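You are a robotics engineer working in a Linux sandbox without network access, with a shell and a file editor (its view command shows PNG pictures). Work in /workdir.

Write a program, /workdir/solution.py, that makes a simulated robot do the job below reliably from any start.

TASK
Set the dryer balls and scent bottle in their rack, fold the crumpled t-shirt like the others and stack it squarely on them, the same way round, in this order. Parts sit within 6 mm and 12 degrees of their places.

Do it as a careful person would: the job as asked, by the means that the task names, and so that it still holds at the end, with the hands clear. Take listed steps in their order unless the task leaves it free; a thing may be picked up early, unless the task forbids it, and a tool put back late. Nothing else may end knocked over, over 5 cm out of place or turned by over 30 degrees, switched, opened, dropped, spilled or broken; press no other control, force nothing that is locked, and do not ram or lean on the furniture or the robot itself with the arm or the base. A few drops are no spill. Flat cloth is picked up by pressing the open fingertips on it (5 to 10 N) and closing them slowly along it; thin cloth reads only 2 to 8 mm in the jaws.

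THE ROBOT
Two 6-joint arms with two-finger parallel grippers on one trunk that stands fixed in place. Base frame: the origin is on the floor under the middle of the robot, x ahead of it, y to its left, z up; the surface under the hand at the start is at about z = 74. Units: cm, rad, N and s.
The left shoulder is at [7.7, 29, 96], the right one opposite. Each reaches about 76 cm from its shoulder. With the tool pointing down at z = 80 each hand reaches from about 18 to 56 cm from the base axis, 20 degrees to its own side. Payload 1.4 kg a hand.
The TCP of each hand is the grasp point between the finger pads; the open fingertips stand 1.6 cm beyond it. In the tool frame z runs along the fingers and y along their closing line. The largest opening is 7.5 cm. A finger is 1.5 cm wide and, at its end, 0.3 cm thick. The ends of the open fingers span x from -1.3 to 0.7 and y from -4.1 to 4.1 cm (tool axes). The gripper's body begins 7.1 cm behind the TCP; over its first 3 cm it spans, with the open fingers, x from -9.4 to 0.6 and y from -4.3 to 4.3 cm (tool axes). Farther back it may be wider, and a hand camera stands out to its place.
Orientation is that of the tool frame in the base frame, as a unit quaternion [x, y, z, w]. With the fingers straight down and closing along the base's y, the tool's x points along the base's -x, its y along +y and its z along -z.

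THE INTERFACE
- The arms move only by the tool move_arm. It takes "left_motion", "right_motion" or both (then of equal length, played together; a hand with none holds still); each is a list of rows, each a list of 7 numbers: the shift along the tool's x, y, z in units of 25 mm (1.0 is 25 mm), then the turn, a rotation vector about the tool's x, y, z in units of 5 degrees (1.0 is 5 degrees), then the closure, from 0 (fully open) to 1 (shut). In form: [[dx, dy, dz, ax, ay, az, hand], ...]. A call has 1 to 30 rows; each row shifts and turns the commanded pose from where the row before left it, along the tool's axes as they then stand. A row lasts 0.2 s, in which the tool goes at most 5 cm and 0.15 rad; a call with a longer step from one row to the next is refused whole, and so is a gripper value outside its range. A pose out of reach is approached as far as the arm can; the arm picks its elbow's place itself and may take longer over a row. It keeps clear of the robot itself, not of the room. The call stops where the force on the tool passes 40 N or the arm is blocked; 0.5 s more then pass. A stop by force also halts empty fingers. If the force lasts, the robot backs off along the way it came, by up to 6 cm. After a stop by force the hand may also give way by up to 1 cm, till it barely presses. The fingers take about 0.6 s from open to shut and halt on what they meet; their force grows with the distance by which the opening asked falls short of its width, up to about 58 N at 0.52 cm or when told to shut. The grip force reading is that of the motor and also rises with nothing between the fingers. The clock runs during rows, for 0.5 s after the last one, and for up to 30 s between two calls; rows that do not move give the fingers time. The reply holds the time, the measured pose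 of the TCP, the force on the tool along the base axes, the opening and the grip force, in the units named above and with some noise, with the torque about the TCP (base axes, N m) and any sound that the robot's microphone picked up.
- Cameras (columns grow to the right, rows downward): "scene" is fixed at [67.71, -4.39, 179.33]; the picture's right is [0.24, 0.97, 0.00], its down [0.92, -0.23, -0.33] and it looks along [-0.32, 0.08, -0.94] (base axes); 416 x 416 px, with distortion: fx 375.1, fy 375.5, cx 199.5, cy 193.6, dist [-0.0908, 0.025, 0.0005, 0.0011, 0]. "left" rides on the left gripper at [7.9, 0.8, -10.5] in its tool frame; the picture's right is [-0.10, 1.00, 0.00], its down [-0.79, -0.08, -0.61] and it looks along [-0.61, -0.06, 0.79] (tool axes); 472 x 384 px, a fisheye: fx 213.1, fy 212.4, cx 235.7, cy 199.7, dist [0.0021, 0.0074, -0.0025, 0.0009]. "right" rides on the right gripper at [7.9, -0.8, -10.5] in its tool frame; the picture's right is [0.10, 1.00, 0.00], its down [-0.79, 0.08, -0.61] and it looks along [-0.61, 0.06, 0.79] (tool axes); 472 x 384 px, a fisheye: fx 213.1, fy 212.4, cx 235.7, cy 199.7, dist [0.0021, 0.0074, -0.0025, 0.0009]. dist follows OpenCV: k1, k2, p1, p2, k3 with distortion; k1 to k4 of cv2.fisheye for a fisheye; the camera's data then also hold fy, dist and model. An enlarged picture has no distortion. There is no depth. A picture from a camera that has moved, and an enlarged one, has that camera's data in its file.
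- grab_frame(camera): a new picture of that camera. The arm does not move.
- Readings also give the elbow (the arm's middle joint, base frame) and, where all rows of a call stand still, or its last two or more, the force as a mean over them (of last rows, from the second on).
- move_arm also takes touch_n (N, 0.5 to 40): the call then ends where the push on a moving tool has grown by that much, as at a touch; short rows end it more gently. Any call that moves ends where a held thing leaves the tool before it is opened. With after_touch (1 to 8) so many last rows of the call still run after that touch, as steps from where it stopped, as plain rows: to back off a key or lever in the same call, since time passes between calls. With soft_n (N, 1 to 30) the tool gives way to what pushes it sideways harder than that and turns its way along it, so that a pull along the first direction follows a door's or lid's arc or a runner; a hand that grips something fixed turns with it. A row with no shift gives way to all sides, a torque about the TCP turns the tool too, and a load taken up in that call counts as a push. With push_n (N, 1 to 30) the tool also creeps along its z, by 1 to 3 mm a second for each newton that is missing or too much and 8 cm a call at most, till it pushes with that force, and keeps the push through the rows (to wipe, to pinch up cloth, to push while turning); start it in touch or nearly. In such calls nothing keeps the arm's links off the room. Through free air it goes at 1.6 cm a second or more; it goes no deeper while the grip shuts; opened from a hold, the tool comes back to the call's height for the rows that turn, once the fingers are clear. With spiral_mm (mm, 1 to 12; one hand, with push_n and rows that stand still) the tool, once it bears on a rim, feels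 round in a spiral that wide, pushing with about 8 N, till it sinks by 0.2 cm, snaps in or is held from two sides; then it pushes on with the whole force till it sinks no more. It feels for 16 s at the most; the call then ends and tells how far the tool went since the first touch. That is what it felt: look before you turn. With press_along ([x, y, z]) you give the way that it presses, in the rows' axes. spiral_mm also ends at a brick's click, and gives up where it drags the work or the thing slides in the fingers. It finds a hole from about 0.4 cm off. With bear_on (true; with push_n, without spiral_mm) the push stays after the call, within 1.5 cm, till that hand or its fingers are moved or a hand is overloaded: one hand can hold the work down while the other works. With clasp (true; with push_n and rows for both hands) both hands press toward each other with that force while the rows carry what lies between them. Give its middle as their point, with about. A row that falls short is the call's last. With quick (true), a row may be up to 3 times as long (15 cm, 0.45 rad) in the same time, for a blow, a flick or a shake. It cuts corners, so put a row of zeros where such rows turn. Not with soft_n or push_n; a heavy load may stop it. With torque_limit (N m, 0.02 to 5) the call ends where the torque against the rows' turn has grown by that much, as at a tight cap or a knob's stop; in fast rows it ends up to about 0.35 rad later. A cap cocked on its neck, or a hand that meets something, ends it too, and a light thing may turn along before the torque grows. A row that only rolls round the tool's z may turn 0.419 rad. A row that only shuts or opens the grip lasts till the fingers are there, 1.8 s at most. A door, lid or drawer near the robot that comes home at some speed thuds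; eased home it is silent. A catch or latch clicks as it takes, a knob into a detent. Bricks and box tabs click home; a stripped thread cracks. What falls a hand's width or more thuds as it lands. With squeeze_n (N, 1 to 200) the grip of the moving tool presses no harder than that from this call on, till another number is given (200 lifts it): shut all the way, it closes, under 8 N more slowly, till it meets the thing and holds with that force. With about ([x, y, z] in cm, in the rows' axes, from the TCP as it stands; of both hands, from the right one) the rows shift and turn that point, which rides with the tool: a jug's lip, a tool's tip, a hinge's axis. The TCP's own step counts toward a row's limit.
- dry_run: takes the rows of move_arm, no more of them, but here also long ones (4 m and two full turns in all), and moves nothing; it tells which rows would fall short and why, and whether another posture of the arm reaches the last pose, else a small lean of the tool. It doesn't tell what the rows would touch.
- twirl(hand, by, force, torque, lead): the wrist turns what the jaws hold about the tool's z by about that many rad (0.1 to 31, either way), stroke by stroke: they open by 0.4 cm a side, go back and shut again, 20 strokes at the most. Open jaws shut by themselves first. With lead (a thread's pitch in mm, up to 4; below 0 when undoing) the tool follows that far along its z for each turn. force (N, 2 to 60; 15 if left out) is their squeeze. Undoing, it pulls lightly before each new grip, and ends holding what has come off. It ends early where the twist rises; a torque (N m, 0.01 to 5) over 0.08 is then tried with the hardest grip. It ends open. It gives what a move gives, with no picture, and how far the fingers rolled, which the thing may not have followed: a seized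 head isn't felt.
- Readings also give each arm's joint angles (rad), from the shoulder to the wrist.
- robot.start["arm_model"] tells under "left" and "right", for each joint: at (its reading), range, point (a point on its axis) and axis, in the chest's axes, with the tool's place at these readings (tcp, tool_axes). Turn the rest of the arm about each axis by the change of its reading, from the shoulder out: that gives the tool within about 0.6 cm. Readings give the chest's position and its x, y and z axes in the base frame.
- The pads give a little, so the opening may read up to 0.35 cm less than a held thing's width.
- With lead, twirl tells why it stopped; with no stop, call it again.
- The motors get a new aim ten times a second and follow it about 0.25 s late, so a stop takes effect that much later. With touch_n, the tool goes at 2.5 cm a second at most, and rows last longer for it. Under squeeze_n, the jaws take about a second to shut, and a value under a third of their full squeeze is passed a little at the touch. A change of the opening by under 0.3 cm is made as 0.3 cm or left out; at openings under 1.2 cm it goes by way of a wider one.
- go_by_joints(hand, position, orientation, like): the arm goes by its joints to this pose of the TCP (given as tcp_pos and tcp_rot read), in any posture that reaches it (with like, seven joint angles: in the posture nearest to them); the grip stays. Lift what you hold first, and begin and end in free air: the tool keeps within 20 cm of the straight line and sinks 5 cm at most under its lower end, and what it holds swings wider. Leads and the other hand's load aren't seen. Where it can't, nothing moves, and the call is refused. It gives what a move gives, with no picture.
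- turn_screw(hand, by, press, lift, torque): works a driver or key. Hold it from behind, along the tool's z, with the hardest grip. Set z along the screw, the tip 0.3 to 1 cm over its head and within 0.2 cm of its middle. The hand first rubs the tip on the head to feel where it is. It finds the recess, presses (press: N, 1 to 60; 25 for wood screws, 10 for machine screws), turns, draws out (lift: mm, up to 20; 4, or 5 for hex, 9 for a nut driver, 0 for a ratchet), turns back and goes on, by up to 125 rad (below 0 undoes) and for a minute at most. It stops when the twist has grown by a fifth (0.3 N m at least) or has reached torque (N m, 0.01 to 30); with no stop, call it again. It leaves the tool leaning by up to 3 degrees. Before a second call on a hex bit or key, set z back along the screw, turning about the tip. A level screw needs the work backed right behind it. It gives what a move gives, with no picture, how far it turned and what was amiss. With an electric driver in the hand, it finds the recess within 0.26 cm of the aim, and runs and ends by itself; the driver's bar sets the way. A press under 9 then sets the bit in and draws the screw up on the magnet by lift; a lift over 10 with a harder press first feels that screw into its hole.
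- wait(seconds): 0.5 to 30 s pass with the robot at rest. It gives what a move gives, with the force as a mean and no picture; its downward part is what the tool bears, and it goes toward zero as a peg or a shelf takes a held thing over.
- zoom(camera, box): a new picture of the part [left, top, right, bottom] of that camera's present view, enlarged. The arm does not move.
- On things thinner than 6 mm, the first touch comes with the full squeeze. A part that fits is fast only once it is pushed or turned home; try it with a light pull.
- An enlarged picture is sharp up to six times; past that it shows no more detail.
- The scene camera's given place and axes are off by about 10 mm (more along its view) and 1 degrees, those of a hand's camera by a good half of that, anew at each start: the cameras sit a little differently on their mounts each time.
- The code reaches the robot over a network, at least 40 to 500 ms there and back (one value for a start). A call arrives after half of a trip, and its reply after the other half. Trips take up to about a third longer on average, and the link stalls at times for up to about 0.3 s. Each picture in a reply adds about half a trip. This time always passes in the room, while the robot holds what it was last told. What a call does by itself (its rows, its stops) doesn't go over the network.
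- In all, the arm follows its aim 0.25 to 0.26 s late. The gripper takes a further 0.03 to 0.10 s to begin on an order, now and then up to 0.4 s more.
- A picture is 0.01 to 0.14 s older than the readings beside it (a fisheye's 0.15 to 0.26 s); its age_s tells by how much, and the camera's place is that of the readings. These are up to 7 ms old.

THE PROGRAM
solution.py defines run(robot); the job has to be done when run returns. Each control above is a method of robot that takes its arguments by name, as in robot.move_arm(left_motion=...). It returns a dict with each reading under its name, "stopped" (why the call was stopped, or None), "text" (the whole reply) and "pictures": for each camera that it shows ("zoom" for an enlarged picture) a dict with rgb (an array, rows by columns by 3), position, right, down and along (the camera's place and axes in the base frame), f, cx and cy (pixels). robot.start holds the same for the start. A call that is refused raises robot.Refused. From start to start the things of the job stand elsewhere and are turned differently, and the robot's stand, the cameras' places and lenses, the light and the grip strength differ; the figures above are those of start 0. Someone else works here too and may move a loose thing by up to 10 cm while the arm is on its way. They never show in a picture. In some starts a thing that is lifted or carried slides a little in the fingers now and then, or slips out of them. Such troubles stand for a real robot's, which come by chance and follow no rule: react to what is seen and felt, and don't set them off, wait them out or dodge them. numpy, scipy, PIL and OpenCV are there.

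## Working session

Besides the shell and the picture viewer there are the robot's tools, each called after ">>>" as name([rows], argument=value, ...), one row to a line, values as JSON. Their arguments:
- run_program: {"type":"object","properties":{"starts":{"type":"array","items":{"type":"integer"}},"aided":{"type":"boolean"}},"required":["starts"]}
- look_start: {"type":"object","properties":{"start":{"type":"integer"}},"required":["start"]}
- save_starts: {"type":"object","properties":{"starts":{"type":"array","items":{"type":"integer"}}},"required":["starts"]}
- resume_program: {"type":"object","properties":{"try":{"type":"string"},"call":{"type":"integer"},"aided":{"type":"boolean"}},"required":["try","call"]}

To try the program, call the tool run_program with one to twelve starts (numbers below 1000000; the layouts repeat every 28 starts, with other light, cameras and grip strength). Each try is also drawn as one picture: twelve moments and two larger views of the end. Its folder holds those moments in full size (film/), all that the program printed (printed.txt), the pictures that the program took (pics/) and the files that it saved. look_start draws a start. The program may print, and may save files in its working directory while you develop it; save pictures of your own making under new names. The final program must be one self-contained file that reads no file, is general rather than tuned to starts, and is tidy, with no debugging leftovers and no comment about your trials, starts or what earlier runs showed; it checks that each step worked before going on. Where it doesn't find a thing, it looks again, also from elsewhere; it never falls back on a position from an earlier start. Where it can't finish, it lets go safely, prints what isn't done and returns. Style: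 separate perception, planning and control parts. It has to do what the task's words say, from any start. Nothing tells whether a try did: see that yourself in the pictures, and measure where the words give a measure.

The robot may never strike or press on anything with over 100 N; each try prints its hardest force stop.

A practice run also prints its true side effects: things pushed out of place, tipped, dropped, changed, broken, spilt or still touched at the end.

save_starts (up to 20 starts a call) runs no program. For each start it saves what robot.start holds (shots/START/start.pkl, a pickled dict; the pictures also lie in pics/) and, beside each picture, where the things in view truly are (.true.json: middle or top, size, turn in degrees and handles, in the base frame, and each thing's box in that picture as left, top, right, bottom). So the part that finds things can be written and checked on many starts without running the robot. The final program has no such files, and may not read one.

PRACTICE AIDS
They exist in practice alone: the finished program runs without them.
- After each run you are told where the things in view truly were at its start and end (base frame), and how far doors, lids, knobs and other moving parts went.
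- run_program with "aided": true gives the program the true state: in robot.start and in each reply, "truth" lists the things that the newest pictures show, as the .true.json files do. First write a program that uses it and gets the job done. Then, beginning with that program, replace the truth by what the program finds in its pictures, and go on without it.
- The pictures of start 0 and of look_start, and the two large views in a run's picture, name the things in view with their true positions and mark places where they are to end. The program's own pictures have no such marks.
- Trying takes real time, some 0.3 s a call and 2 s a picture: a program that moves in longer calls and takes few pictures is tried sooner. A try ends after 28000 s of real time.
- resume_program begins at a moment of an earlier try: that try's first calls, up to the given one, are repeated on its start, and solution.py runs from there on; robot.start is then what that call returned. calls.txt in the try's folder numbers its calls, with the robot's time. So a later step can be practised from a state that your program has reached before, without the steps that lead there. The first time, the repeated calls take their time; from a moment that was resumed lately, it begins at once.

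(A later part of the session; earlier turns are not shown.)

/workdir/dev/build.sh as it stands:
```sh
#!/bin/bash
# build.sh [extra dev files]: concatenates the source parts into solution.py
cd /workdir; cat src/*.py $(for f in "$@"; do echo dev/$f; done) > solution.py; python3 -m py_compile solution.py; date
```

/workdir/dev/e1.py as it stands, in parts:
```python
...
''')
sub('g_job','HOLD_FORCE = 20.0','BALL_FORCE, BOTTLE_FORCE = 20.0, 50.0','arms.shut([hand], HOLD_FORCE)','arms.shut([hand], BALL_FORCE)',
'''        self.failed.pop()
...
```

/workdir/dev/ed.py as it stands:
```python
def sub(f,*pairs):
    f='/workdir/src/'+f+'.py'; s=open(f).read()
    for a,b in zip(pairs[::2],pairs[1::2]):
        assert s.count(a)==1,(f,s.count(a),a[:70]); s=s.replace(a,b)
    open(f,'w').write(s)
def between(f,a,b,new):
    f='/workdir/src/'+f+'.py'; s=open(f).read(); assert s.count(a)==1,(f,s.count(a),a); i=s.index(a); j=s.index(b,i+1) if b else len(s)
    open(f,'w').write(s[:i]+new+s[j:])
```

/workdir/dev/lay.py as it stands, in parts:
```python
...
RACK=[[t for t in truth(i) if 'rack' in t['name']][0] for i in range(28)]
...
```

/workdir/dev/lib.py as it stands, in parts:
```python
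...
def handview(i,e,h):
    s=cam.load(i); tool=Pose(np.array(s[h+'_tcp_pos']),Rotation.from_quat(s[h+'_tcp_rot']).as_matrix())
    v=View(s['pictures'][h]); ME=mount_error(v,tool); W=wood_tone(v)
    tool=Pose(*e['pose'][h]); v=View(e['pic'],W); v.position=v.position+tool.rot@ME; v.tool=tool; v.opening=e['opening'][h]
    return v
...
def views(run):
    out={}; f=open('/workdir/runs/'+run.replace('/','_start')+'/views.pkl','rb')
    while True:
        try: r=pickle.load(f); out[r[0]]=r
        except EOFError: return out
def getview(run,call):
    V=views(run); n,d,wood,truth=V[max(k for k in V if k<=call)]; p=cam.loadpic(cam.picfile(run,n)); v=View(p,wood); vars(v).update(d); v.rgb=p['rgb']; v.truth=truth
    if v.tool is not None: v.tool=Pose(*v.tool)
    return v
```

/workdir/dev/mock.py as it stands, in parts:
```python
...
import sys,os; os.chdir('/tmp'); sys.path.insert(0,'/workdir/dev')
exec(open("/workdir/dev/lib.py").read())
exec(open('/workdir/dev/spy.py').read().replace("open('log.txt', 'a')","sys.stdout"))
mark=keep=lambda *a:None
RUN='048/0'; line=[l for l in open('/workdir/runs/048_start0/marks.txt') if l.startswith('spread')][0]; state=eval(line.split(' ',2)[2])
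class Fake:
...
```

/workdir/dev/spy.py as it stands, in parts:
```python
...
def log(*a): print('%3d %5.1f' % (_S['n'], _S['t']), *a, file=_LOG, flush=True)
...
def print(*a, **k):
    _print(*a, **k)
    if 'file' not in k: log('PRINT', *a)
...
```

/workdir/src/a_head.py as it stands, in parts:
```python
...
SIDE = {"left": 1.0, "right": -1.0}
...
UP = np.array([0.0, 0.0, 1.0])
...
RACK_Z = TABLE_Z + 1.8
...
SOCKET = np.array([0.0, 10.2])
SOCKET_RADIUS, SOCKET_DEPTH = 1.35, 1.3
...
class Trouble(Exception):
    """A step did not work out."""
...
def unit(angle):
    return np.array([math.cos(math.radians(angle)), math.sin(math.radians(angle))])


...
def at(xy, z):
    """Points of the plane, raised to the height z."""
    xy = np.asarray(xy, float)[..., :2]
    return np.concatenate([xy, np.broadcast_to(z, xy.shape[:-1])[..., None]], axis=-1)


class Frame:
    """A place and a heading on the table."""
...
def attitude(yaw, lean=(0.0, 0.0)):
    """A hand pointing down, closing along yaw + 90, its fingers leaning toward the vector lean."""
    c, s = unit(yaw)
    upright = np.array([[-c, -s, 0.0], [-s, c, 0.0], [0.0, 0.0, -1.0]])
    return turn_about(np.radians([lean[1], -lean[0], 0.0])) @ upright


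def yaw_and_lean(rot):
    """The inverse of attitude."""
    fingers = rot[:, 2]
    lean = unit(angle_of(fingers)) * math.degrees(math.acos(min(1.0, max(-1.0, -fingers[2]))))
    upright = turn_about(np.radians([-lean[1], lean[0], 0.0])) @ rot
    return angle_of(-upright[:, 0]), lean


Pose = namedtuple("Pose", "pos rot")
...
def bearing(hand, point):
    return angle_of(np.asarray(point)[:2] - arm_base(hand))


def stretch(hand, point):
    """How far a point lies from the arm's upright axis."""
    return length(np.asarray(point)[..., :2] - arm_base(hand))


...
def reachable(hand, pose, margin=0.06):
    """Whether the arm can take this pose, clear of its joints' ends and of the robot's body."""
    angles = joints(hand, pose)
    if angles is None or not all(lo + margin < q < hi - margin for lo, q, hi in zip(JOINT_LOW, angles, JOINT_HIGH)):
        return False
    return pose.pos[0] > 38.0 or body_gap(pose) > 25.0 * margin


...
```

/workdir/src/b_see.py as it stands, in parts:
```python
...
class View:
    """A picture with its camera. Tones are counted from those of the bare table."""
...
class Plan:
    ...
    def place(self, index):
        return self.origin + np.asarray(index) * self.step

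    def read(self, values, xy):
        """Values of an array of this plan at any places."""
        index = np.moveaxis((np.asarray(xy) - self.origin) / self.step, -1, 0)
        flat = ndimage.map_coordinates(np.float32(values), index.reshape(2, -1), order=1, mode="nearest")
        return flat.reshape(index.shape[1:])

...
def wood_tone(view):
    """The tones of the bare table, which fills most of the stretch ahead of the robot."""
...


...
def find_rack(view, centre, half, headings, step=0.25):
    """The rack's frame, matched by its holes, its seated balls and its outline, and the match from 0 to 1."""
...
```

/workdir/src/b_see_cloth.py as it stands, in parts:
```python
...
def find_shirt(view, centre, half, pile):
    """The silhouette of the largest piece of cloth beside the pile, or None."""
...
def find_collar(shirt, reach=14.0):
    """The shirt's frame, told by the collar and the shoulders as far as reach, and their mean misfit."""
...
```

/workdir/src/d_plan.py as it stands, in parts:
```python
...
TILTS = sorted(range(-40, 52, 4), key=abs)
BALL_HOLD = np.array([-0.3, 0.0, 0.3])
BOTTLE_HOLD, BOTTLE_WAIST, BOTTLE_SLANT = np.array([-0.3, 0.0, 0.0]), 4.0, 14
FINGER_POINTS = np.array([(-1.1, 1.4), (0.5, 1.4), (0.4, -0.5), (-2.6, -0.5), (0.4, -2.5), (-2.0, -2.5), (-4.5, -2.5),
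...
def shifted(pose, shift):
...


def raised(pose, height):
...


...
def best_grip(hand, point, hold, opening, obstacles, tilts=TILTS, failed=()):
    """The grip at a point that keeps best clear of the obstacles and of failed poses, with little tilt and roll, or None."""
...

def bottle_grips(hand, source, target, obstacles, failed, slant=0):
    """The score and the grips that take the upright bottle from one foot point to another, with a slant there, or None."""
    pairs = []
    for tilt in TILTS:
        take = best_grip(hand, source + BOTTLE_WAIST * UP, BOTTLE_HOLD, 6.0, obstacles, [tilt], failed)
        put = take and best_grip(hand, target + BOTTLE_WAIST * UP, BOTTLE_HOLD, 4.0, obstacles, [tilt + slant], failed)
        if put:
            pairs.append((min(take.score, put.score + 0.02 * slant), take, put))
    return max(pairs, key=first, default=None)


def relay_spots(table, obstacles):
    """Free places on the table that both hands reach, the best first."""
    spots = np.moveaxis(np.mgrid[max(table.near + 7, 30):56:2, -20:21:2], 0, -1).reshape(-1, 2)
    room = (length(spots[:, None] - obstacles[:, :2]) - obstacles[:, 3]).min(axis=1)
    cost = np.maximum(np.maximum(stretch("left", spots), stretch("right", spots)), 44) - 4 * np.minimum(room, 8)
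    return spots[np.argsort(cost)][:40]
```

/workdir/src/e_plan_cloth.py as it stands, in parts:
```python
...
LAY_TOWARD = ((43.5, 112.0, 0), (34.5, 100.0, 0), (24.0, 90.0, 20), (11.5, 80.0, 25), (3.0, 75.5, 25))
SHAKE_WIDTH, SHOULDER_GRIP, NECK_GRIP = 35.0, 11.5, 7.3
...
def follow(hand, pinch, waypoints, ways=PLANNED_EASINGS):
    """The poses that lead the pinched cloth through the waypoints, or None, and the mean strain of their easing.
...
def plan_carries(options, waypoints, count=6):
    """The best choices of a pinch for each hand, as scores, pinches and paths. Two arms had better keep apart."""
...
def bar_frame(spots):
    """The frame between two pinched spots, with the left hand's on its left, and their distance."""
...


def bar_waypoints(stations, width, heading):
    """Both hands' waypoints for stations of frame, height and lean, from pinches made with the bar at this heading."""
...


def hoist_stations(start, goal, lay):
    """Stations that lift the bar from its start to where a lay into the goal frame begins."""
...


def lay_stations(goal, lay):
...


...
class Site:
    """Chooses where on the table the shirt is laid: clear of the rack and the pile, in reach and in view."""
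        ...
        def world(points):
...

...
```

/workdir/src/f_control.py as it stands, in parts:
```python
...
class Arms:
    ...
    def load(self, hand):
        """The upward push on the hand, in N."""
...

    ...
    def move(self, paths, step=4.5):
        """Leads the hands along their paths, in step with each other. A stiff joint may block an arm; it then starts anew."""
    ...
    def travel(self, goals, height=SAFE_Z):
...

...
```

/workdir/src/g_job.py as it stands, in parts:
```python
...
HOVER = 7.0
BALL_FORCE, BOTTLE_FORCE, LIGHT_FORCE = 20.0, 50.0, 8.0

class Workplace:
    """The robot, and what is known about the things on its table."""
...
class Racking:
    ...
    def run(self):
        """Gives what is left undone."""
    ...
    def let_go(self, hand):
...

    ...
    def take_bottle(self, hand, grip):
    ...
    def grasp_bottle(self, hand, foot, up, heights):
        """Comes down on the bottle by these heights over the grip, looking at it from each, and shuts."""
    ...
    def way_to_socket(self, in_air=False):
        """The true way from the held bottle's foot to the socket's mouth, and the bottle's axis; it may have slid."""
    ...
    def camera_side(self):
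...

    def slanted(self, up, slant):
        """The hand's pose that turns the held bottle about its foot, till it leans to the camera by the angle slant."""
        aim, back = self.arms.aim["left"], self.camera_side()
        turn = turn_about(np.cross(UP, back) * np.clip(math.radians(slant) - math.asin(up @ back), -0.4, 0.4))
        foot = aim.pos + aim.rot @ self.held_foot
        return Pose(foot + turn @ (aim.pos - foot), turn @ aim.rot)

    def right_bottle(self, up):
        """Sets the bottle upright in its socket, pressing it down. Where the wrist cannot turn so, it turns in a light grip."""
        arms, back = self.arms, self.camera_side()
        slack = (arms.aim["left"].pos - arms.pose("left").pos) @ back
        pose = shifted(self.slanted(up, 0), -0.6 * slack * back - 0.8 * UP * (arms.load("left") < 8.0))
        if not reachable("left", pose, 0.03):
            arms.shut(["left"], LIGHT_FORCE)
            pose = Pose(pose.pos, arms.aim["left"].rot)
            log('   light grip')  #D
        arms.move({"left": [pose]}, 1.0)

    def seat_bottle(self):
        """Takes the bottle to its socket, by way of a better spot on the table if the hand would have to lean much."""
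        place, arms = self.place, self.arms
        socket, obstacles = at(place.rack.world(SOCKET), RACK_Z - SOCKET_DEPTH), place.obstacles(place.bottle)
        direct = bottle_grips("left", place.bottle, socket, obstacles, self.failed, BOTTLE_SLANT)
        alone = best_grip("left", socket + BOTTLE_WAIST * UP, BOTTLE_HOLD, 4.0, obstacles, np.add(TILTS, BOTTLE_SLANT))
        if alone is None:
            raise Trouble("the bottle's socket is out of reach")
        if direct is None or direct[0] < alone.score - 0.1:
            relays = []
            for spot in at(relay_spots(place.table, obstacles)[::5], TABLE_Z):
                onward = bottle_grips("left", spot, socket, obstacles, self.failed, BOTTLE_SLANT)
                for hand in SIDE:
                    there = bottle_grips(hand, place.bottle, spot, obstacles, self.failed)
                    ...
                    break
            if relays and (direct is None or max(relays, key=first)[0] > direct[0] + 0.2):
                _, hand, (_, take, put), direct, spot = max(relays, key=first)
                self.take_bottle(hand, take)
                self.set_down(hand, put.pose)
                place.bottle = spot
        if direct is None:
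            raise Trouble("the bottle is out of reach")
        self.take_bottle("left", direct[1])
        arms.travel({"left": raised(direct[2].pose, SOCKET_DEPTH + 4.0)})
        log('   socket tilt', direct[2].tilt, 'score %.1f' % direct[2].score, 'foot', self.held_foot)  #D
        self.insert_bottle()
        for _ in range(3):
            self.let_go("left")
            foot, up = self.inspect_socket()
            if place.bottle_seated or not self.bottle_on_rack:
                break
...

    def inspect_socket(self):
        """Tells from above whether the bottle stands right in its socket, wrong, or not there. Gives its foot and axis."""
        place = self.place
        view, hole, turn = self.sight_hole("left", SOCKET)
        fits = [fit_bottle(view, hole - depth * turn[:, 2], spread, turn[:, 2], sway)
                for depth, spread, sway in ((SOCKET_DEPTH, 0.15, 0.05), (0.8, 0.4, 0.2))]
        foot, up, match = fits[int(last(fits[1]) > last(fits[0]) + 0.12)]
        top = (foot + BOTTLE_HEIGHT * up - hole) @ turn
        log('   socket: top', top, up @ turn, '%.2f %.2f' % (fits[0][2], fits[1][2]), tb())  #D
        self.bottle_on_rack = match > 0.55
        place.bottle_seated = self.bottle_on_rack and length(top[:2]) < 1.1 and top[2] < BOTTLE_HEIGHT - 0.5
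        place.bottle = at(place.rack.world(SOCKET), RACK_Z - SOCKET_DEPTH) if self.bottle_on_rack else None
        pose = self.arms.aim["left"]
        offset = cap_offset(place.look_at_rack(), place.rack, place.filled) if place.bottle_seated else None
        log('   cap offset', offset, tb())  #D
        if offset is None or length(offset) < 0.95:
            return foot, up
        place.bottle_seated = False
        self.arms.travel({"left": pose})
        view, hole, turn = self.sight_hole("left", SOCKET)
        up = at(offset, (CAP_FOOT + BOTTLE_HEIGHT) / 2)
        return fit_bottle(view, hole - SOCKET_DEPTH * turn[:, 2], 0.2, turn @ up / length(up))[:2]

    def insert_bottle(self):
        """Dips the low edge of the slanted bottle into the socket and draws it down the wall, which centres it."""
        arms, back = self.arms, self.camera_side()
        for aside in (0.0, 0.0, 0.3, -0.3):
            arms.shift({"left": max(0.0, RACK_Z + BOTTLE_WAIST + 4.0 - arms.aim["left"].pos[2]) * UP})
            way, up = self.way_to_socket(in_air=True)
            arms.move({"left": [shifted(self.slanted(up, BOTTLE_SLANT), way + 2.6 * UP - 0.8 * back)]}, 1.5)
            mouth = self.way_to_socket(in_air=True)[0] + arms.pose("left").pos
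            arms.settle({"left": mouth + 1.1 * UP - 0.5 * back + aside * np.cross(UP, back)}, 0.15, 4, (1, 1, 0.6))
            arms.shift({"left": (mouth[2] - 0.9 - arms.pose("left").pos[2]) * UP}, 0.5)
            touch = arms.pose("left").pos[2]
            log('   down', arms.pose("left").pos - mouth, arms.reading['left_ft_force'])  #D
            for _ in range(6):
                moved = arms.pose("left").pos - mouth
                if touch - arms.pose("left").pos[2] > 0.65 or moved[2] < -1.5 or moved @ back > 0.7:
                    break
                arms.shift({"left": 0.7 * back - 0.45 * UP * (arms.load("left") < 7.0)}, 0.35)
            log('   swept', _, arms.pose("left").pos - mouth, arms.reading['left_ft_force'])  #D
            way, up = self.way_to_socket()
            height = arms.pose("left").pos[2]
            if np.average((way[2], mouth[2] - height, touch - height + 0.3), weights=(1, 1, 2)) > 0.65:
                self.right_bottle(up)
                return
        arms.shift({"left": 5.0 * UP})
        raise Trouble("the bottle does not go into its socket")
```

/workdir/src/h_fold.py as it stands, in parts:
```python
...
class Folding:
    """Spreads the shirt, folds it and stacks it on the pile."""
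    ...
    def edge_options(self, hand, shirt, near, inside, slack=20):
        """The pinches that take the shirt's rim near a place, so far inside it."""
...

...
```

View /workdir/view/a.png

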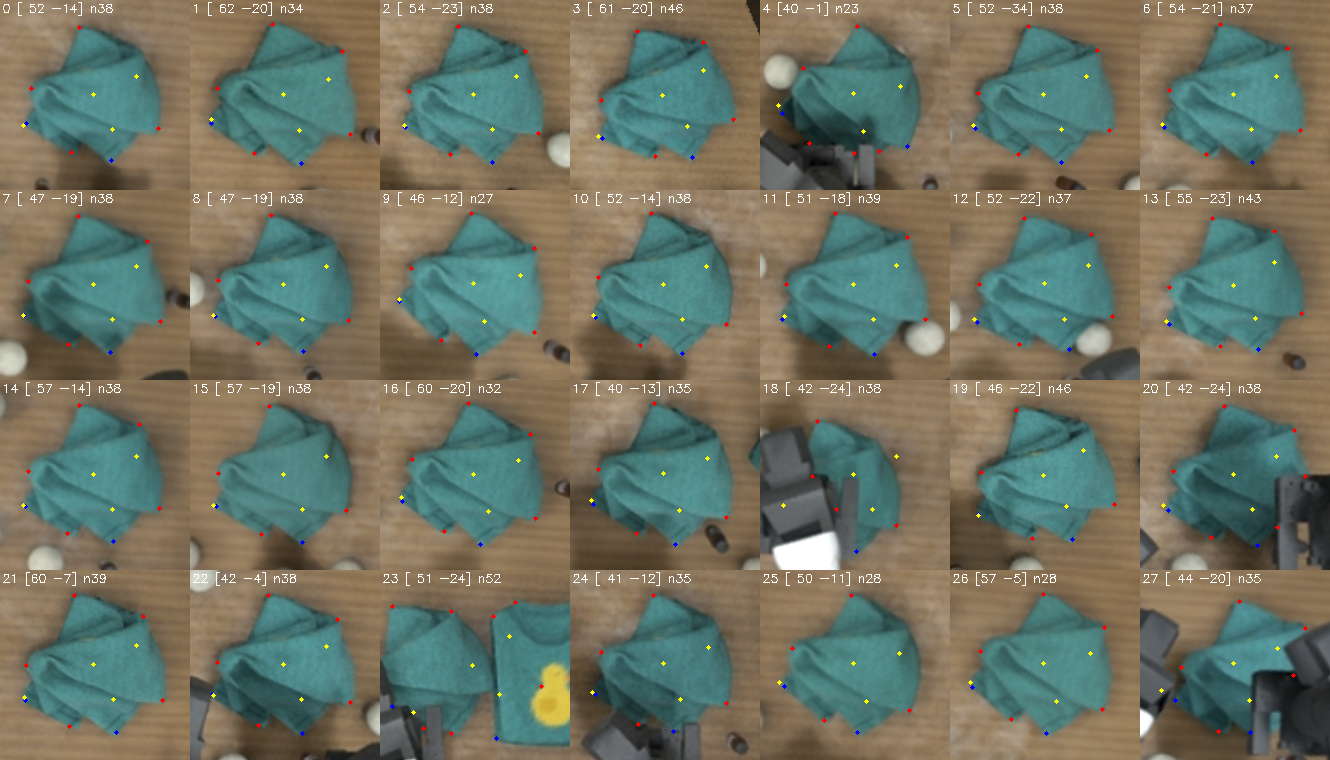

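```bash
cd /workdir/dev; cat > st.py <<'E'
exec(open('/workdir/dev/lib.py').read())
class Obj: pass
def state(run,name='spread',k=0):
    L=[l for l in open('/workdir/runs/'+run.replace('/','_start')+'/marks.txt') if l.startswith(name+' ')]
    return eval(L[k].split(' ',2)[2])
class Hands(ClothHands):
    def __init__(s,place): s.place=place; s.offsets={h:[] for h in SIDE}; s.held={}
    def plan(s,options,waypoints):
        r=plan_carries(options,waypoints)
        if not r: return -math.inf,None
        s.paths=r[0][2]; s.gap=min(map(arm_gap,*s.paths.values())) if len(options)==2 else 9
        return (r[0][0],r[0][1]) if s.gap>2.5 else (-math.inf,None)
def folding(run,name='spread',k=0):
    S=state(run,name,k); p=Workplace.__new__(Workplace); vars(p).update(S['place']); f=Folding.__new__(Folding); vars(f).update(S['fold']); f.place=p; f.hands=Hands(p); f.chance=np.random.default_rng(0)
    f.site=Site(p.table,p.rack,p.pile,View(cam.load(int(run.split('/')[1]))['pictures']['scene'])); return f
def shirt_at(f,run,n): return find_shirt(getview(run,n),(50,-8),45,f.place.pile)
E
cat > t26.py <<'E'
exec(open('st.py').read())
f=folding('050/6'); sh=shirt_at(f,'050/6',219); collar,m=find_collar(sh); print(f.place.rack.origin,f.place.rack.heading,f.place.pile.origin,f.place.table)
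options = {hand: f.edge_options(hand, sh, collar.world((3.4, side * SHOULDER_GRIP)), 0.5, 30) for hand, side in SIDE.items()}
print({h:(len(o),o[0].spot if o else None) for h,o in options.items()})
start,apart=bar_frame({h:options[h][0].spot for h in SIDE})
for goal in f.site.for_folding:
    st=hoist_stations(start,goal,LAY_TOWARD)+lay_stations(goal,LAY_TOWARD); W=bar_waypoints(st,apart,start.heading); print(goal.origin,goal.heading)
    for h in SIDE:
        import collections; print(h,collections.Counter(next((k for k,w in enumerate(W[h]) if follow(h,p,[w])[0] is None),'ok') for p in options[h]))
    print(f.hands.plan(options,W)[0], getattr(f.hands,'gap',0))
E
python t26.py
```

```text
[36.51 17.8 ] 175.7226912079644 [ 50.59 -64.39] Table(near=25.25, far=85.75, right=-84.25, left=36.0)
{'left': (39, array([53.35,  7.31, 74.  ])), 'right': (63, array([36.32, -7.12, 74.  ]))}
[ 27.5 -24. ] 15.0
left Counter({10: 28, 9: 11})
right Counter({'ok': 33, 3: 9, 9: 6, 5: 5, 4: 4, 10: 3, 8: 3})
-inf 0
[ 29. -27.] 20.0
left Counter({10: 28, 7: 6, 9: 5})
right Counter({'ok': 25, 3: 18, 10: 9, 5: 9, 9: 2})
-inf 0
[ 29. -30.] 25.0
left Counter({10: 23, 3: 6, 9: 5, 8: 5})
right Counter({'ok': 18, 3: 18, 10: 10, 9: 6, 5: 6, 4: 3, 8: 2})
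-inf 0
[ 29. -33.] 30.0
left Counter({10: 18, 9: 10, 3: 6, 7: 5})
right Counter({3: 18, 'ok': 12, 2: 9, 10: 8, 9: 8, 5: 8})
-inf 0
[ 30.5 -36. ] 35.0
left Counter({10: 13, 3: 11, 9: 10, 7: 5})
right Counter({3: 18, 10: 13, 9: 9, 2: 9, 5: 8, 'ok': 6})
-inf 0
```

```bash
cd /workdir/dev; cat t20.py t23.py lay.py; for s in 0 11 14 2; do grep -E 'site|collar' ../runs/050_start$s/log.txt | tail -4 | cut -c1-120; done
```

```text
from lib import *
import lay,sys
log=lambda *a: print(*a,end=' ')
for f in ('e_plan_cloth',): exec(open(f'/workdir/src/{f}.py').read())
ims=[]; s=1.9; px=lambda P:np.round(np.stack([(58-np.asarray(P)[...,1])*s,(95-np.asarray(P)[...,0])*s],-1)).astype(np.int32)
for i in range(28):
    r=lay.RACK[i]; rack=Frame(r['centre'],r['yaw']); pile=Frame(lay.PILE[i],lay.PILE[i][2]); T=Table(lay.X0[i],lay.X0[i]+60,-80,50)
    S=Site(T,rack,pile,View(cam.load(i)['pictures']['scene'])); t=time.time(); A=S.for_shaking; B=S.for_folding; print(i)
    im=np.full((int(95*s),int(146*s),3),255,np.uint8); cv2.rectangle(im,tuple(px((T.far,58))),tuple(px((T.near,-88))),(230,210,170),-1)
    cv2.fillPoly(im,[px(lay.rect(r['centre'],r['size'],r['yaw']))],(100,50,20)); cv2.fillPoly(im,[px(pile.world(FOLDED_OUTLINE))],(20,130,130))
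    cv2.polylines(im,[px(B[0].world(SHIRT_OUTLINE))],True,(0,0,255)); cv2.polylines(im,[px(A[0].world([(0,20),(0,-22),(-29,-10),(-29,5),(-10,19)]))],True,(255,0,0))
    cv2.putText(im,str(i),(4,14),0,.5,(0,0,0)); im[:,-1]=0; im[-1]=0; ims.append(im)
print(time.time()-t); cam.save('a',cam.grid(ims,6))
from lib import *
lift = [(2.3, 79.0, 0.0), (0.5, 86.0, 0.3), (-0.5, 93.0, 0.3)]
for hd in (-15,5,25,45):
  print('hd',hd,'y=',list(range(-40,21,5)))
  for x in (23,25,27,29,31,34):
    row=[]
    for y in range(-40,21,5):
        frame=Frame((x,y),hd)
        opt={h:pinch_options(h,at(frame.world((2.1,s*7.3)),74.),hd+180-10*s,10,np.zeros((0,4))) for h,s in SIDE.items()}
        P=plan_carries(opt,neck_waypoints(frame,lift+half_fold_stations(30.)))
        row.append('%4.1f'%P[0][0] if P else '  %s '%('L' if not opt['left'] else 'R' if not opt['right'] else '-'))
    print(x,*row)
from cam import *
X0=[25,28,25,31,18,25,25,20,20,13,26,20,30,25,29,29,31,19,15,20,15,29,15,19,15,20,26,15]
PILE=[(54,-53,0),(52,-48,8),(43,-55,-22),(59,-51,-15),(49,-41,20),(46,-73,-25),(50,-63,8),(39,-48,16),(48,-47,0),(36.5,-42,-4),(50,-50,18),(52,-45,2),(48,-53,8),(47,-59,15),(60,-43,-3),(55,-55,-5),(55,-54,12),(47,-38,-31),(38,-62,25),(43.5,-48,25),(42,-51,-20),(58,-38,0),(42,-37,-15),(51,-43,2),(43,-42,20),(46,-49,0),(50,-40,-5),(44,-53,8)]
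def rect(c,s,a):
    a=np.radians(a); R=np.array([[np.cos(a),-np.sin(a)],[np.sin(a),np.cos(a)]])
    return np.array(c[:2])+np.array([[-1,-1],[1,-1],[1,1],[-1,1]])*np.array(s[:2])/2@R.T
RACK=[[t for t in truth(i) if 'rack' in t['name']][0] for i in range(28)]
if __name__=='__main__':
    ims=[]; s=1.9
    px=lambda P:np.round(np.stack([(58-np.asarray(P)[...,1])*s,(95-np.asarray(P)[...,0])*s],-1)).astype(np.int32)
    for i in range(28):
        im=np.full((int(95*s),int(146*s),3),255,np.uint8)
        cv2.rectangle(im,tuple(px((X0[i]+60,58))),tuple(px((X0[i],-88))),(230,210,170),-1)
        r=RACK[i]; cv2.fillPoly(im,[px(rect(r['centre'],r['size'],r['yaw']))],(100,50,20))
        cv2.fillPoly(im,[px(rect(PILE[i],(22.9,18.9),PILE[i][2]))],(20,130,130))
        for t in truth(i):
            if 'lies_open' in t: cv2.circle(im,tuple(px(t['centre'][:2])),int(10*s),(20,160,160),1)
        for sg,c in((1,(255,0,0)),(-1,(0,0,255))): cv2.circle(im,tuple(px((6,30*sg))),int(66*s),c,1); cv2.circle(im,tuple(px((6,30*sg))),3,c,-1)
        cv2.line(im,tuple(px((0,0))),tuple(px((95,0))),(150,150,150))
        cv2.putText(im,str(i),(4,14),0,.5,(0,0,0)); im[:,-1]=0; im[-1]=0; ims.append(im)
    save('a',grid(ims,6))
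157 223.2 shirt [ 50.9 -13.8] area 320 collar [56.6 -6.7] 228 0.50 False TRUE c [ 52.2 -14.   76.2] open 0.22 neck [ 56.
178 260.0 shirt [ 51.7 -10.8] area 1223 collar [41.9  7.5] 303 0.12 False TRUE c [ 52.9 -10.3  74.6] open 0.79 neck [42.
195 293.2 shirt [48.9 -5.8] area 1394 collar [26.4 -7.2] 6 0.22 False TRUE c [48.1 -5.9 74.6] open 0.90 neck [28.7 -7.9 
251 387.1    collar [ 1.1 -0.3] 0.08 0.8
196 303.7 shirt [ 50.4 -16.4] area 337 collar [55.8 -8.7] 231 0.46 False TRUE c [ 50.7 -17.5  76.2] open 0.22 neck [ 55.
235 364.3 shirt [ 48.5 -11.7] area 1008 collar [41.2  4.5] 302 0.16 False TRUE c [ 53.2 -15.6  74.6] open 0.75 neck [43.
261 403.8 shirt [ 48.5 -10.4] area 1347 collar [ 26.5 -12.5] 8 0.12 False TRUE c [ 47.5 -11.2  74.6] open 0.85 neck [ 28
336 521.8    collar [0.5 0.6] 0.09 -2.8
213 335.1 shirt [49.8 -0.2] area 1395 collar [27.6  0.1] -0 0.11 False TRUE c [48.8  0.7 74.5] open 0.90 neck [29.   1.1
269 435.9    collar [1.1 1.2] 0.14 357.1
271 435.9    collar [1.1 1.2] 0.13 357.2
273 435.9    collar [1.1 1.2] 0.13 357.2
289 336.8 shirt [ 52.8 -24.4] area 333 collar [ 58.4 -16.9] 230 0.45 False TRUE c [ 53.6 -23.2  76.2] open 0.22 neck [ 5
318 380.1 shirt [ 51. -15.] area 1185 collar [39.4  0.2] 310 0.14 False TRUE c [ 52.  -15.3  74.6] open 0.75 neck [40.  
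336 413.9 shirt [ 47.9 -12.8] area 1293 collar [ 26.6 -16.8] 12 0.15 False TRUE c [ 47.7 -12.   74.8] open 0.82 neck [ 2
399 506.0    collar [ 0.  -0.1] 0.04 1.8
```

```bash
cd /workdir/dev; time python t23.py
```

```text
hd -15 y= [-40, -35, -30, -25, -20, -15, -10, -5, 0, 5, 10, 15, 20]
23   L    -    R    R    R    R    R    R    R    R    R    R    R 
25   L    -    -    -  -1.0 -1.2 -1.4 -1.0 -1.2 -0.7  0.3   R    R 
27   L    -    -    -   2.6  2.7  2.8  2.8  2.8  2.8  2.8  2.8  2.8
29   L    -    -    -   2.6  2.6  2.8  2.8  2.8  2.8  2.8  2.8  2.8
31   L    L    -    -   2.3  2.6  2.7  2.7  2.7  2.8  2.8  2.8  2.8
34   L    L    -    -    -   2.5  2.6  2.7  2.7  2.7  2.7  2.7  2.7
hd 5 y= [-40, -35, -30, -25, -20, -15, -10, -5, 0, 5, 10, 15, 20]
23   L    L    L    L    L    L    L    L    L    L    L    L    L 
25   -    -   2.7  2.8  2.8  2.8  2.8  2.8  2.8  2.8  2.8  2.8  2.7
27   L    -   2.7  2.8  2.8  2.8  2.8  2.8  2.8  2.8  2.8  2.8  2.8
29   L    -    -   2.7  2.8  2.8  2.8  2.8  2.8  2.8  2.8  2.8  2.7
31   L    -    -   2.6  2.8  2.8  2.8  2.8  2.8  2.8  2.8  2.7  2.6
34   L    -    -    -   2.6  2.7  2.7  2.7  2.7  2.7  2.7  2.6  2.4
hd 25 y= [-40, -35, -30, -25, -20, -15, -10, -5, 0, 5, 10, 15, 20]
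23   L    L    L    L    L    L    L    L    L    L    L    L    L 
25   L    L    L    L    L    L    L  -0.7 -1.7 -1.7 -1.4 -1.6 -2.8
27   L    L    L    L    L   0.9  1.9  2.0  2.0  1.9  1.5  0.6 -0.5
29   -   2.7  2.8  2.8  2.8  2.8  2.8  2.8  2.8  2.7  2.7  2.5   - 
31   L   2.7  2.7  2.8  2.8  2.8  2.8  2.7  2.7  2.7  2.6  2.5   - 
34   L   2.7  2.7  2.7  2.8  2.7  2.7  2.7  2.7  2.6  2.6   -    - 
hd 45 y= [-40, -35, -30, -25, -20, -15, -10, -5, 0, 5, 10, 15, 20]
23   L    L    L    L    L    L    L    L    L    L    L    L    L 
25   L    L    L    L    L    L    L    L    L    L    L    L    L 
27   L    L    L    L    L    L    L    L    L  -1.2 -0.9   -    - 
29   L    L    L    L    L    L    L   1.0  1.7  1.2 -0.5   -    - 
31   L    L    L    L    L   2.4  2.2  2.4  2.7  2.2  0.8   -    R 
34   L   2.5  2.5  2.6  2.6  2.6  2.6  2.6  2.6  2.5   -    -    R 
real	1m55.171s
user	1m29.924s
sys	0m3.465s
```

```bash
cd /workdir/dev; grep -hE 'socket|light|way|cap off|PRINT' ../runs/050_start2/log.txt | cut -c1-175 | head -24;  grep -hE 'socket|light|cap off' ../runs/050_start11/log.txt | cut -c1-175 | head; cat > t27.py <<'E'
exec(open('lib.py').read())
import lay
for i in range(28):
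    s=cam.load(i); v=View(s['pictures']['scene']); v=View(s['pictures']['scene'],wood_tone(v)); r=lay.RACK[i]
    rack,m=find_rack(v,np.array(r['centre'][:2]),2.,np.array([r['yaw'],r['yaw']+180]),.3); rack=Frame(r['centre'],rack.heading)
    p=at(rack.world(SOCKET),RACK_Z-SOCKET_DEPTH+BOTTLE_WAIST); b=bearing('left',p)
    t=next((t for t in range(0,60,2) if reachable('left',Pose(p-UP*.8-attitude(b,t*unit(b))@BOTTLE_HOLD,attitude(b,t*unit(b))),.03)),None)
    print('%d r%.0f t%s'%(i,stretch('left',p),t),end=' | ')
E
python t27.py
```

```text
 41  56.7    socket tilt 18 score 1.2 foot [0.2 0.  3.7]
 43  57.5    way [-0.5  0.1 -5.4] slid [-0.1 -0.1 -0. ] up [-0.2  0.   1. ] 0.98 0.99 TRUE middle-socket [-0.5 -0.2  5.4] tilt 14
 45  59.2    way [-0.3  0.3 -0.8] slid [-0.2  0.1 -0. ] up [-0.2  0.   1. ] 0.99 0.99 TRUE middle-socket [-0.9 -0.2  0.7] tilt 16
 50  64.3    way [-0.9 -0.3 -0.2] slid [-0.8  0.3  0. ] up [-0.4 -0.1  0.9] 0.93 0.99 TRUE middle-socket [-0.9 -0.1 -1. ] tilt 17
 51  66.3    light grip
 56  71.5    socket: top [-1.7  0.5  5.1] [-0.5  0.2  0.8] 0.63 0.90 TRUE middle-socket [-1.   0.  -1.1] tilt 18
 56  71.5    cap offset None TRUE middle-socket [-1.   0.  -1.1] tilt 18
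 61  76.8    way [-1.6  0.2 -1.7] slid [-0.3 -0.1 -0.2] up [-0.7  0.1  0.7] 0.98 0.98 TRUE middle-socket [-1.   0.  -1.1] tilt 18
 62  78.3    light grip
 67  83.1    socket: top [-1.9  0.8  4.4] [-0.3  0.1  0.9] 0.42 0.65 TRUE middle-socket [-2.5  0.4 -2. ] tilt 90
 67  83.1    cap offset None TRUE middle-socket [-2.5  0.4 -2. ] tilt 90
 71  88.1    way [-0.9  0.   2.6] slid [-0.1  0.2  0.2] up [-0.4  0.1  0.9] 0.79 0.84 TRUE middle-socket [-2.5  0.2 -2. ] tilt 90
 72  90.2    light grip
 77  95.0    socket: top [-0.3  0.1  4.8] [0. 0. 1.] 0.77 0.80 TRUE middle-socket [-0.7  0.  -2.1] tilt 92
 79  99.8    cap offset [-2.6  0.2] TRUE middle-socket [-0.7  0.  -2.1] tilt 92
 82 106.8 PRINT Racking a bottle: the arm was stopped in row 5 (left hand): the force on the tool passed its limit at 40 N (the readings are from after the stop).
446 579.6 PRINT Not done: the bottle not in the rack
 42  64.3    socket tilt 50 score 0.4 foot [ 2.1 -0.   3.4]
 44  65.2    way [-1.2  0.7 -6.3] slid [-0.1  0.  -0.1] up [-0.2  0.1  1. ] 0.96 0.97 TRUE middle-socket [ 0.  -0.2  6.3] tilt 15
 46  67.4    way [-1.   0.4 -3.3] slid [-0.1  0.   0. ] up [-0.2  0.1  1. ] 0.95 0.96 TRUE middle-socket [-0.4 -0.   3.2] tilt 14
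 56  78.9    way [-2.   0.8 -0.4] slid [-2.3 -0.4  1.4] up [-0.7  0.2  0.7] 0.60 0.95 TRUE middle-socket [-1.   0.4 -0.9] tilt 19
 57  81.2    light grip
 62  85.9    socket: top [-0.3 -0.   5.3] [-0.5  0.1  0.9] 0.69 0.82 TRUE middle-socket [-0.5  0.3 -1.2] tilt 10
 64  92.0    cap offset [-0.7  0.2] TRUE middle-socket [-0.5  0.3 -1.2] tilt 10
0 r31 t0 | 1 r43 t0 | 2 r54 t14 | 3 r51 t6 | 4 r28 tNone | 5 r39 t0 | 6 r36 t0 | 7 r44 t0 | 8 r34 t0 | 9 r33 t0 | 10 r62 t32 | 11 r67 t44 | 12 r56 t18 | 13 r41 t0 | 14 r40 t0 | 15 r37 t0 | 16 r47 t0 | 17 r36 t0 | 18 r35 t0 | 19 r45 t0 | 20 r48 t0 | 21 r55 t18 | 22 r39 t0 | 23 r33 t0 | 24 r39 t0 | 25 r55 t16 | 26 r46 t0 | 27 r47 t0 | 
```

```bash
cd /workdir/dev; cat ed.py; cat > e3.py <<'E'
from ed import *
between('d_plan.py','def bottle_grips','def relay_spots','''def bottle_grips(hand, source, target, obstacles, failed, slants=(0,)):
    """The score and the grips that take the upright bottle from one foot point to another, or None.

    It arrives with one of the slants, rather the first, and the wrist should be able to set it upright there."""
    pairs = []
    for tilt in TILTS:
        take = best_grip(hand, source + BOTTLE_WAIST * UP, BOTTLE_HOLD, 6.0, obstacles, [tilt], failed)
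        for slant in slants * bool(take):
            put = best_grip(hand, target + BOTTLE_WAIST * UP, BOTTLE_HOLD, 4.0, obstacles, [tilt + slant], failed)
            if put:
                yaw = yaw_and_lean(put.pose.rot)[0]
                stiff = sum(not reachable(hand, Pose(put.pose.pos - UP, attitude(yaw, (tilt + more) * unit(yaw))))
                            for more in range(0, slant, 4))
                pairs.append((min(take.score, put.score + 0.02 * slant) - 0.5 * stiff - 0.08 * (slants[0] - slant), take, put))
    return max(pairs, key=first, default=None)


''')
sub('d_plan.py','BOTTLE_HOLD, BOTTLE_WAIST, BOTTLE_SLANT = np.array([-0.3, 0.0, 0.0]), 4.0, 14','BOTTLE_HOLD, BOTTLE_WAIST, BOTTLE_SLANTS = np.array([-0.3, 0.0, 0.0]), 4.0, (14, 8)')
sub('g_job.py','self.failed, BOTTLE_SLANT)\n        alone','self.failed, BOTTLE_SLANTS)\n        alone','np.add(TILTS, BOTTLE_SLANT))','np.add(TILTS, BOTTLE_SLANTS[0]))','self.failed, BOTTLE_SLANT)','self.failed, BOTTLE_SLANTS)',
 'BALL_FORCE, BOTTLE_FORCE, LIGHT_FORCE = 20.0, 50.0, 8.0','BALL_FORCE, BOTTLE_FORCE = 20.0, 50.0',
 'def slanted(self, up, slant):','def slanted(self, up, slant, most=22.0):',
 'np.clip(math.radians(slant) - math.asin(up @ back), -0.4, 0.4))','math.radians(np.clip(slant - math.degrees(math.asin(up @ back)), -most, most)))',
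 'def insert_bottle(self):','def insert_bottle(self, slant):','self.slanted(up, BOTTLE_SLANT)','self.slanted(up, slant)','                self.right_bottle(up)\n','                self.right_bottle(up, slant)\n')
between('g_job.py','    def right_bottle','    def seat_bottle','''    def right_bottle(self, up, slant):
        """Sets the bottle upright in its socket, pressing it down; it leans hardly more than by the slant it came with."""
        arms, back = self.arms, self.camera_side()
        slack = (arms.aim["left"].pos - arms.pose("left").pos) @ back
        pose = shifted(self.slanted(up, 0, slant + 3.0), -0.6 * slack * back - 0.8 * UP * (arms.load("left") < 8.0))
        log('   right', reachable("left", pose, 0.03), 'slack %.1f' % slack)  #D
        arms.move({"left": [pose]}, 1.0)

''')
between('g_job.py','        self.take_bottle("left", direct[1])','    def inspect_socket','''        _, take, put = direct
        slant = put.tilt - take.tilt
        self.take_bottle("left", take)
        arms.travel({"left": raised(put.pose, SOCKET_DEPTH + 4.0)})
        log('   socket tilt', put.tilt, slant, 'score %.1f' % put.score, 'foot', self.held_foot)  #D
        self.insert_bottle(slant)
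        for tries in range(4):
            self.let_go("left")
            foot, up = self.inspect_socket()
            if place.bottle_seated or not self.bottle_on_rack or tries == 3:
                break
            arms.move({"left": [Pose(arms.aim["left"].pos, put.pose.rot)]})
            self.grasp_bottle("left", foot, up, (4.5, 0.0))
            if tries == 1:
                self.insert_bottle(slant)
            else:
                self.right_bottle(self.way_to_socket()[1], slant)
        if not place.bottle_seated:
            raise Trouble("the bottle does not stand in its socket")

''')
sub('g_job.py','self.bottle_on_rack = match > 0.55','self.bottle_on_rack = match > 0.55 and top[2] > 4.5')
E
python e3.py; cat x_bottle.py; grep -n BOTTLE_SLANT ../src/*.py | cut -c1-120
```

```text
def sub(f,*pairs):
    f='/workdir/src/'+f+'.py'; s=open(f).read()
    for a,b in zip(pairs[::2],pairs[1::2]):
        assert s.count(a)==1,(f,s.count(a),a[:70]); s=s.replace(a,b)
    open(f,'w').write(s)
def between(f,a,b,new):
    f='/workdir/src/'+f+'.py'; s=open(f).read(); assert s.count(a)==1,(f,s.count(a),a); i=s.index(a); j=s.index(b,i+1) if b else len(s)
    open(f,'w').write(s[:i]+new+s[j:])
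def run(robot):
    robot = spy(robot)
    place = Workplace(robot)
    place.find_table_and_rack()
    r = Racking(place); place.look_at_rack(); place.look_for_balls(); place.look_for_bottle()
    r.seat_bottle()
../src/d_plan.py:9:BOTTLE_HOLD, BOTTLE_WAIST, BOTTLE_SLANT = np.array([-0.3, 0.0, 0.0]), 4.0, 14
../src/g_job.py:406:        direct = bottle_grips("left", place.bottle, socket, obstacles, self.failed, BOTTLE_SLANT)
../src/g_job.py:407:        alone = best_grip("left", socket + BOTTLE_WAIST * UP, BOTTLE_HOLD, 4.0, obstacles, np.add(TI
../src/g_job.py:413:                onward = bottle_grips("left", spot, socket, obstacles, self.failed, BOTTLE_SLANT)
../src/g_job.py:474:            arms.move({"left": [shifted(self.slanted(up, BOTTLE_SLANT), way + 2.6 * UP - 0.8 * back)Traceback (most recent call last):
  File "/workdir/dev/e3.py", line 2, in <module>
    between('d_plan.py','def bottle_grips','def relay_spots','''def bottle_grips(hand, source, target, obstacles, failed, slants=(0,)):
    ~~~~~~~^^^^^^^^^^^^^^^^^^^^^^^^^^^^^^^^^^^^^^^^^^^^^^^^^^^^^^^^^^^^^^^^^^^^^^^^^^^^^^^^^^^^^^^^^^^^^^^^^^^^^^^^^^^^^^^^^^^^^^^^^^^^
        """The score and the grips that take the upright bottle from one foot point to another, or None.
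        ^^^^^^^^^^^^^^^^^^^^^^^^^^^^^^^^^^^^^^^^^^^^^^^^^^^^^^^^^^^^^^^^^^^^^^^^^^^^^^^^^^^^^^^^^^^^^^^^
    ...<14 lines>...
    
    
    ''')
    ^^^^
  File "/workdir/dev/ed.py", line 7, in between
    f='/workdir/src/'+f+'.py'; s=open(f).read(); assert s.count(a)==1,(f,s.count(a),a); i=s.index(a); j=s.index(b,i+1) if b else len(s)
                                 ~~~~^^^
FileNotFoundError: [Errno 2] No such file or directory: '/workdir/src/d_plan.py.py'
```

```bash
cd /workdir/dev; sed -i "s/f='\/workdir\/src\/'+f+'.py'/f='\/workdir\/src\/'+f.replace('.py','')+'.py'/" ed.py; python e3.py && ./build.sh spy.py x_bottle.py
```

```text
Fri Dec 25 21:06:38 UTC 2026
```

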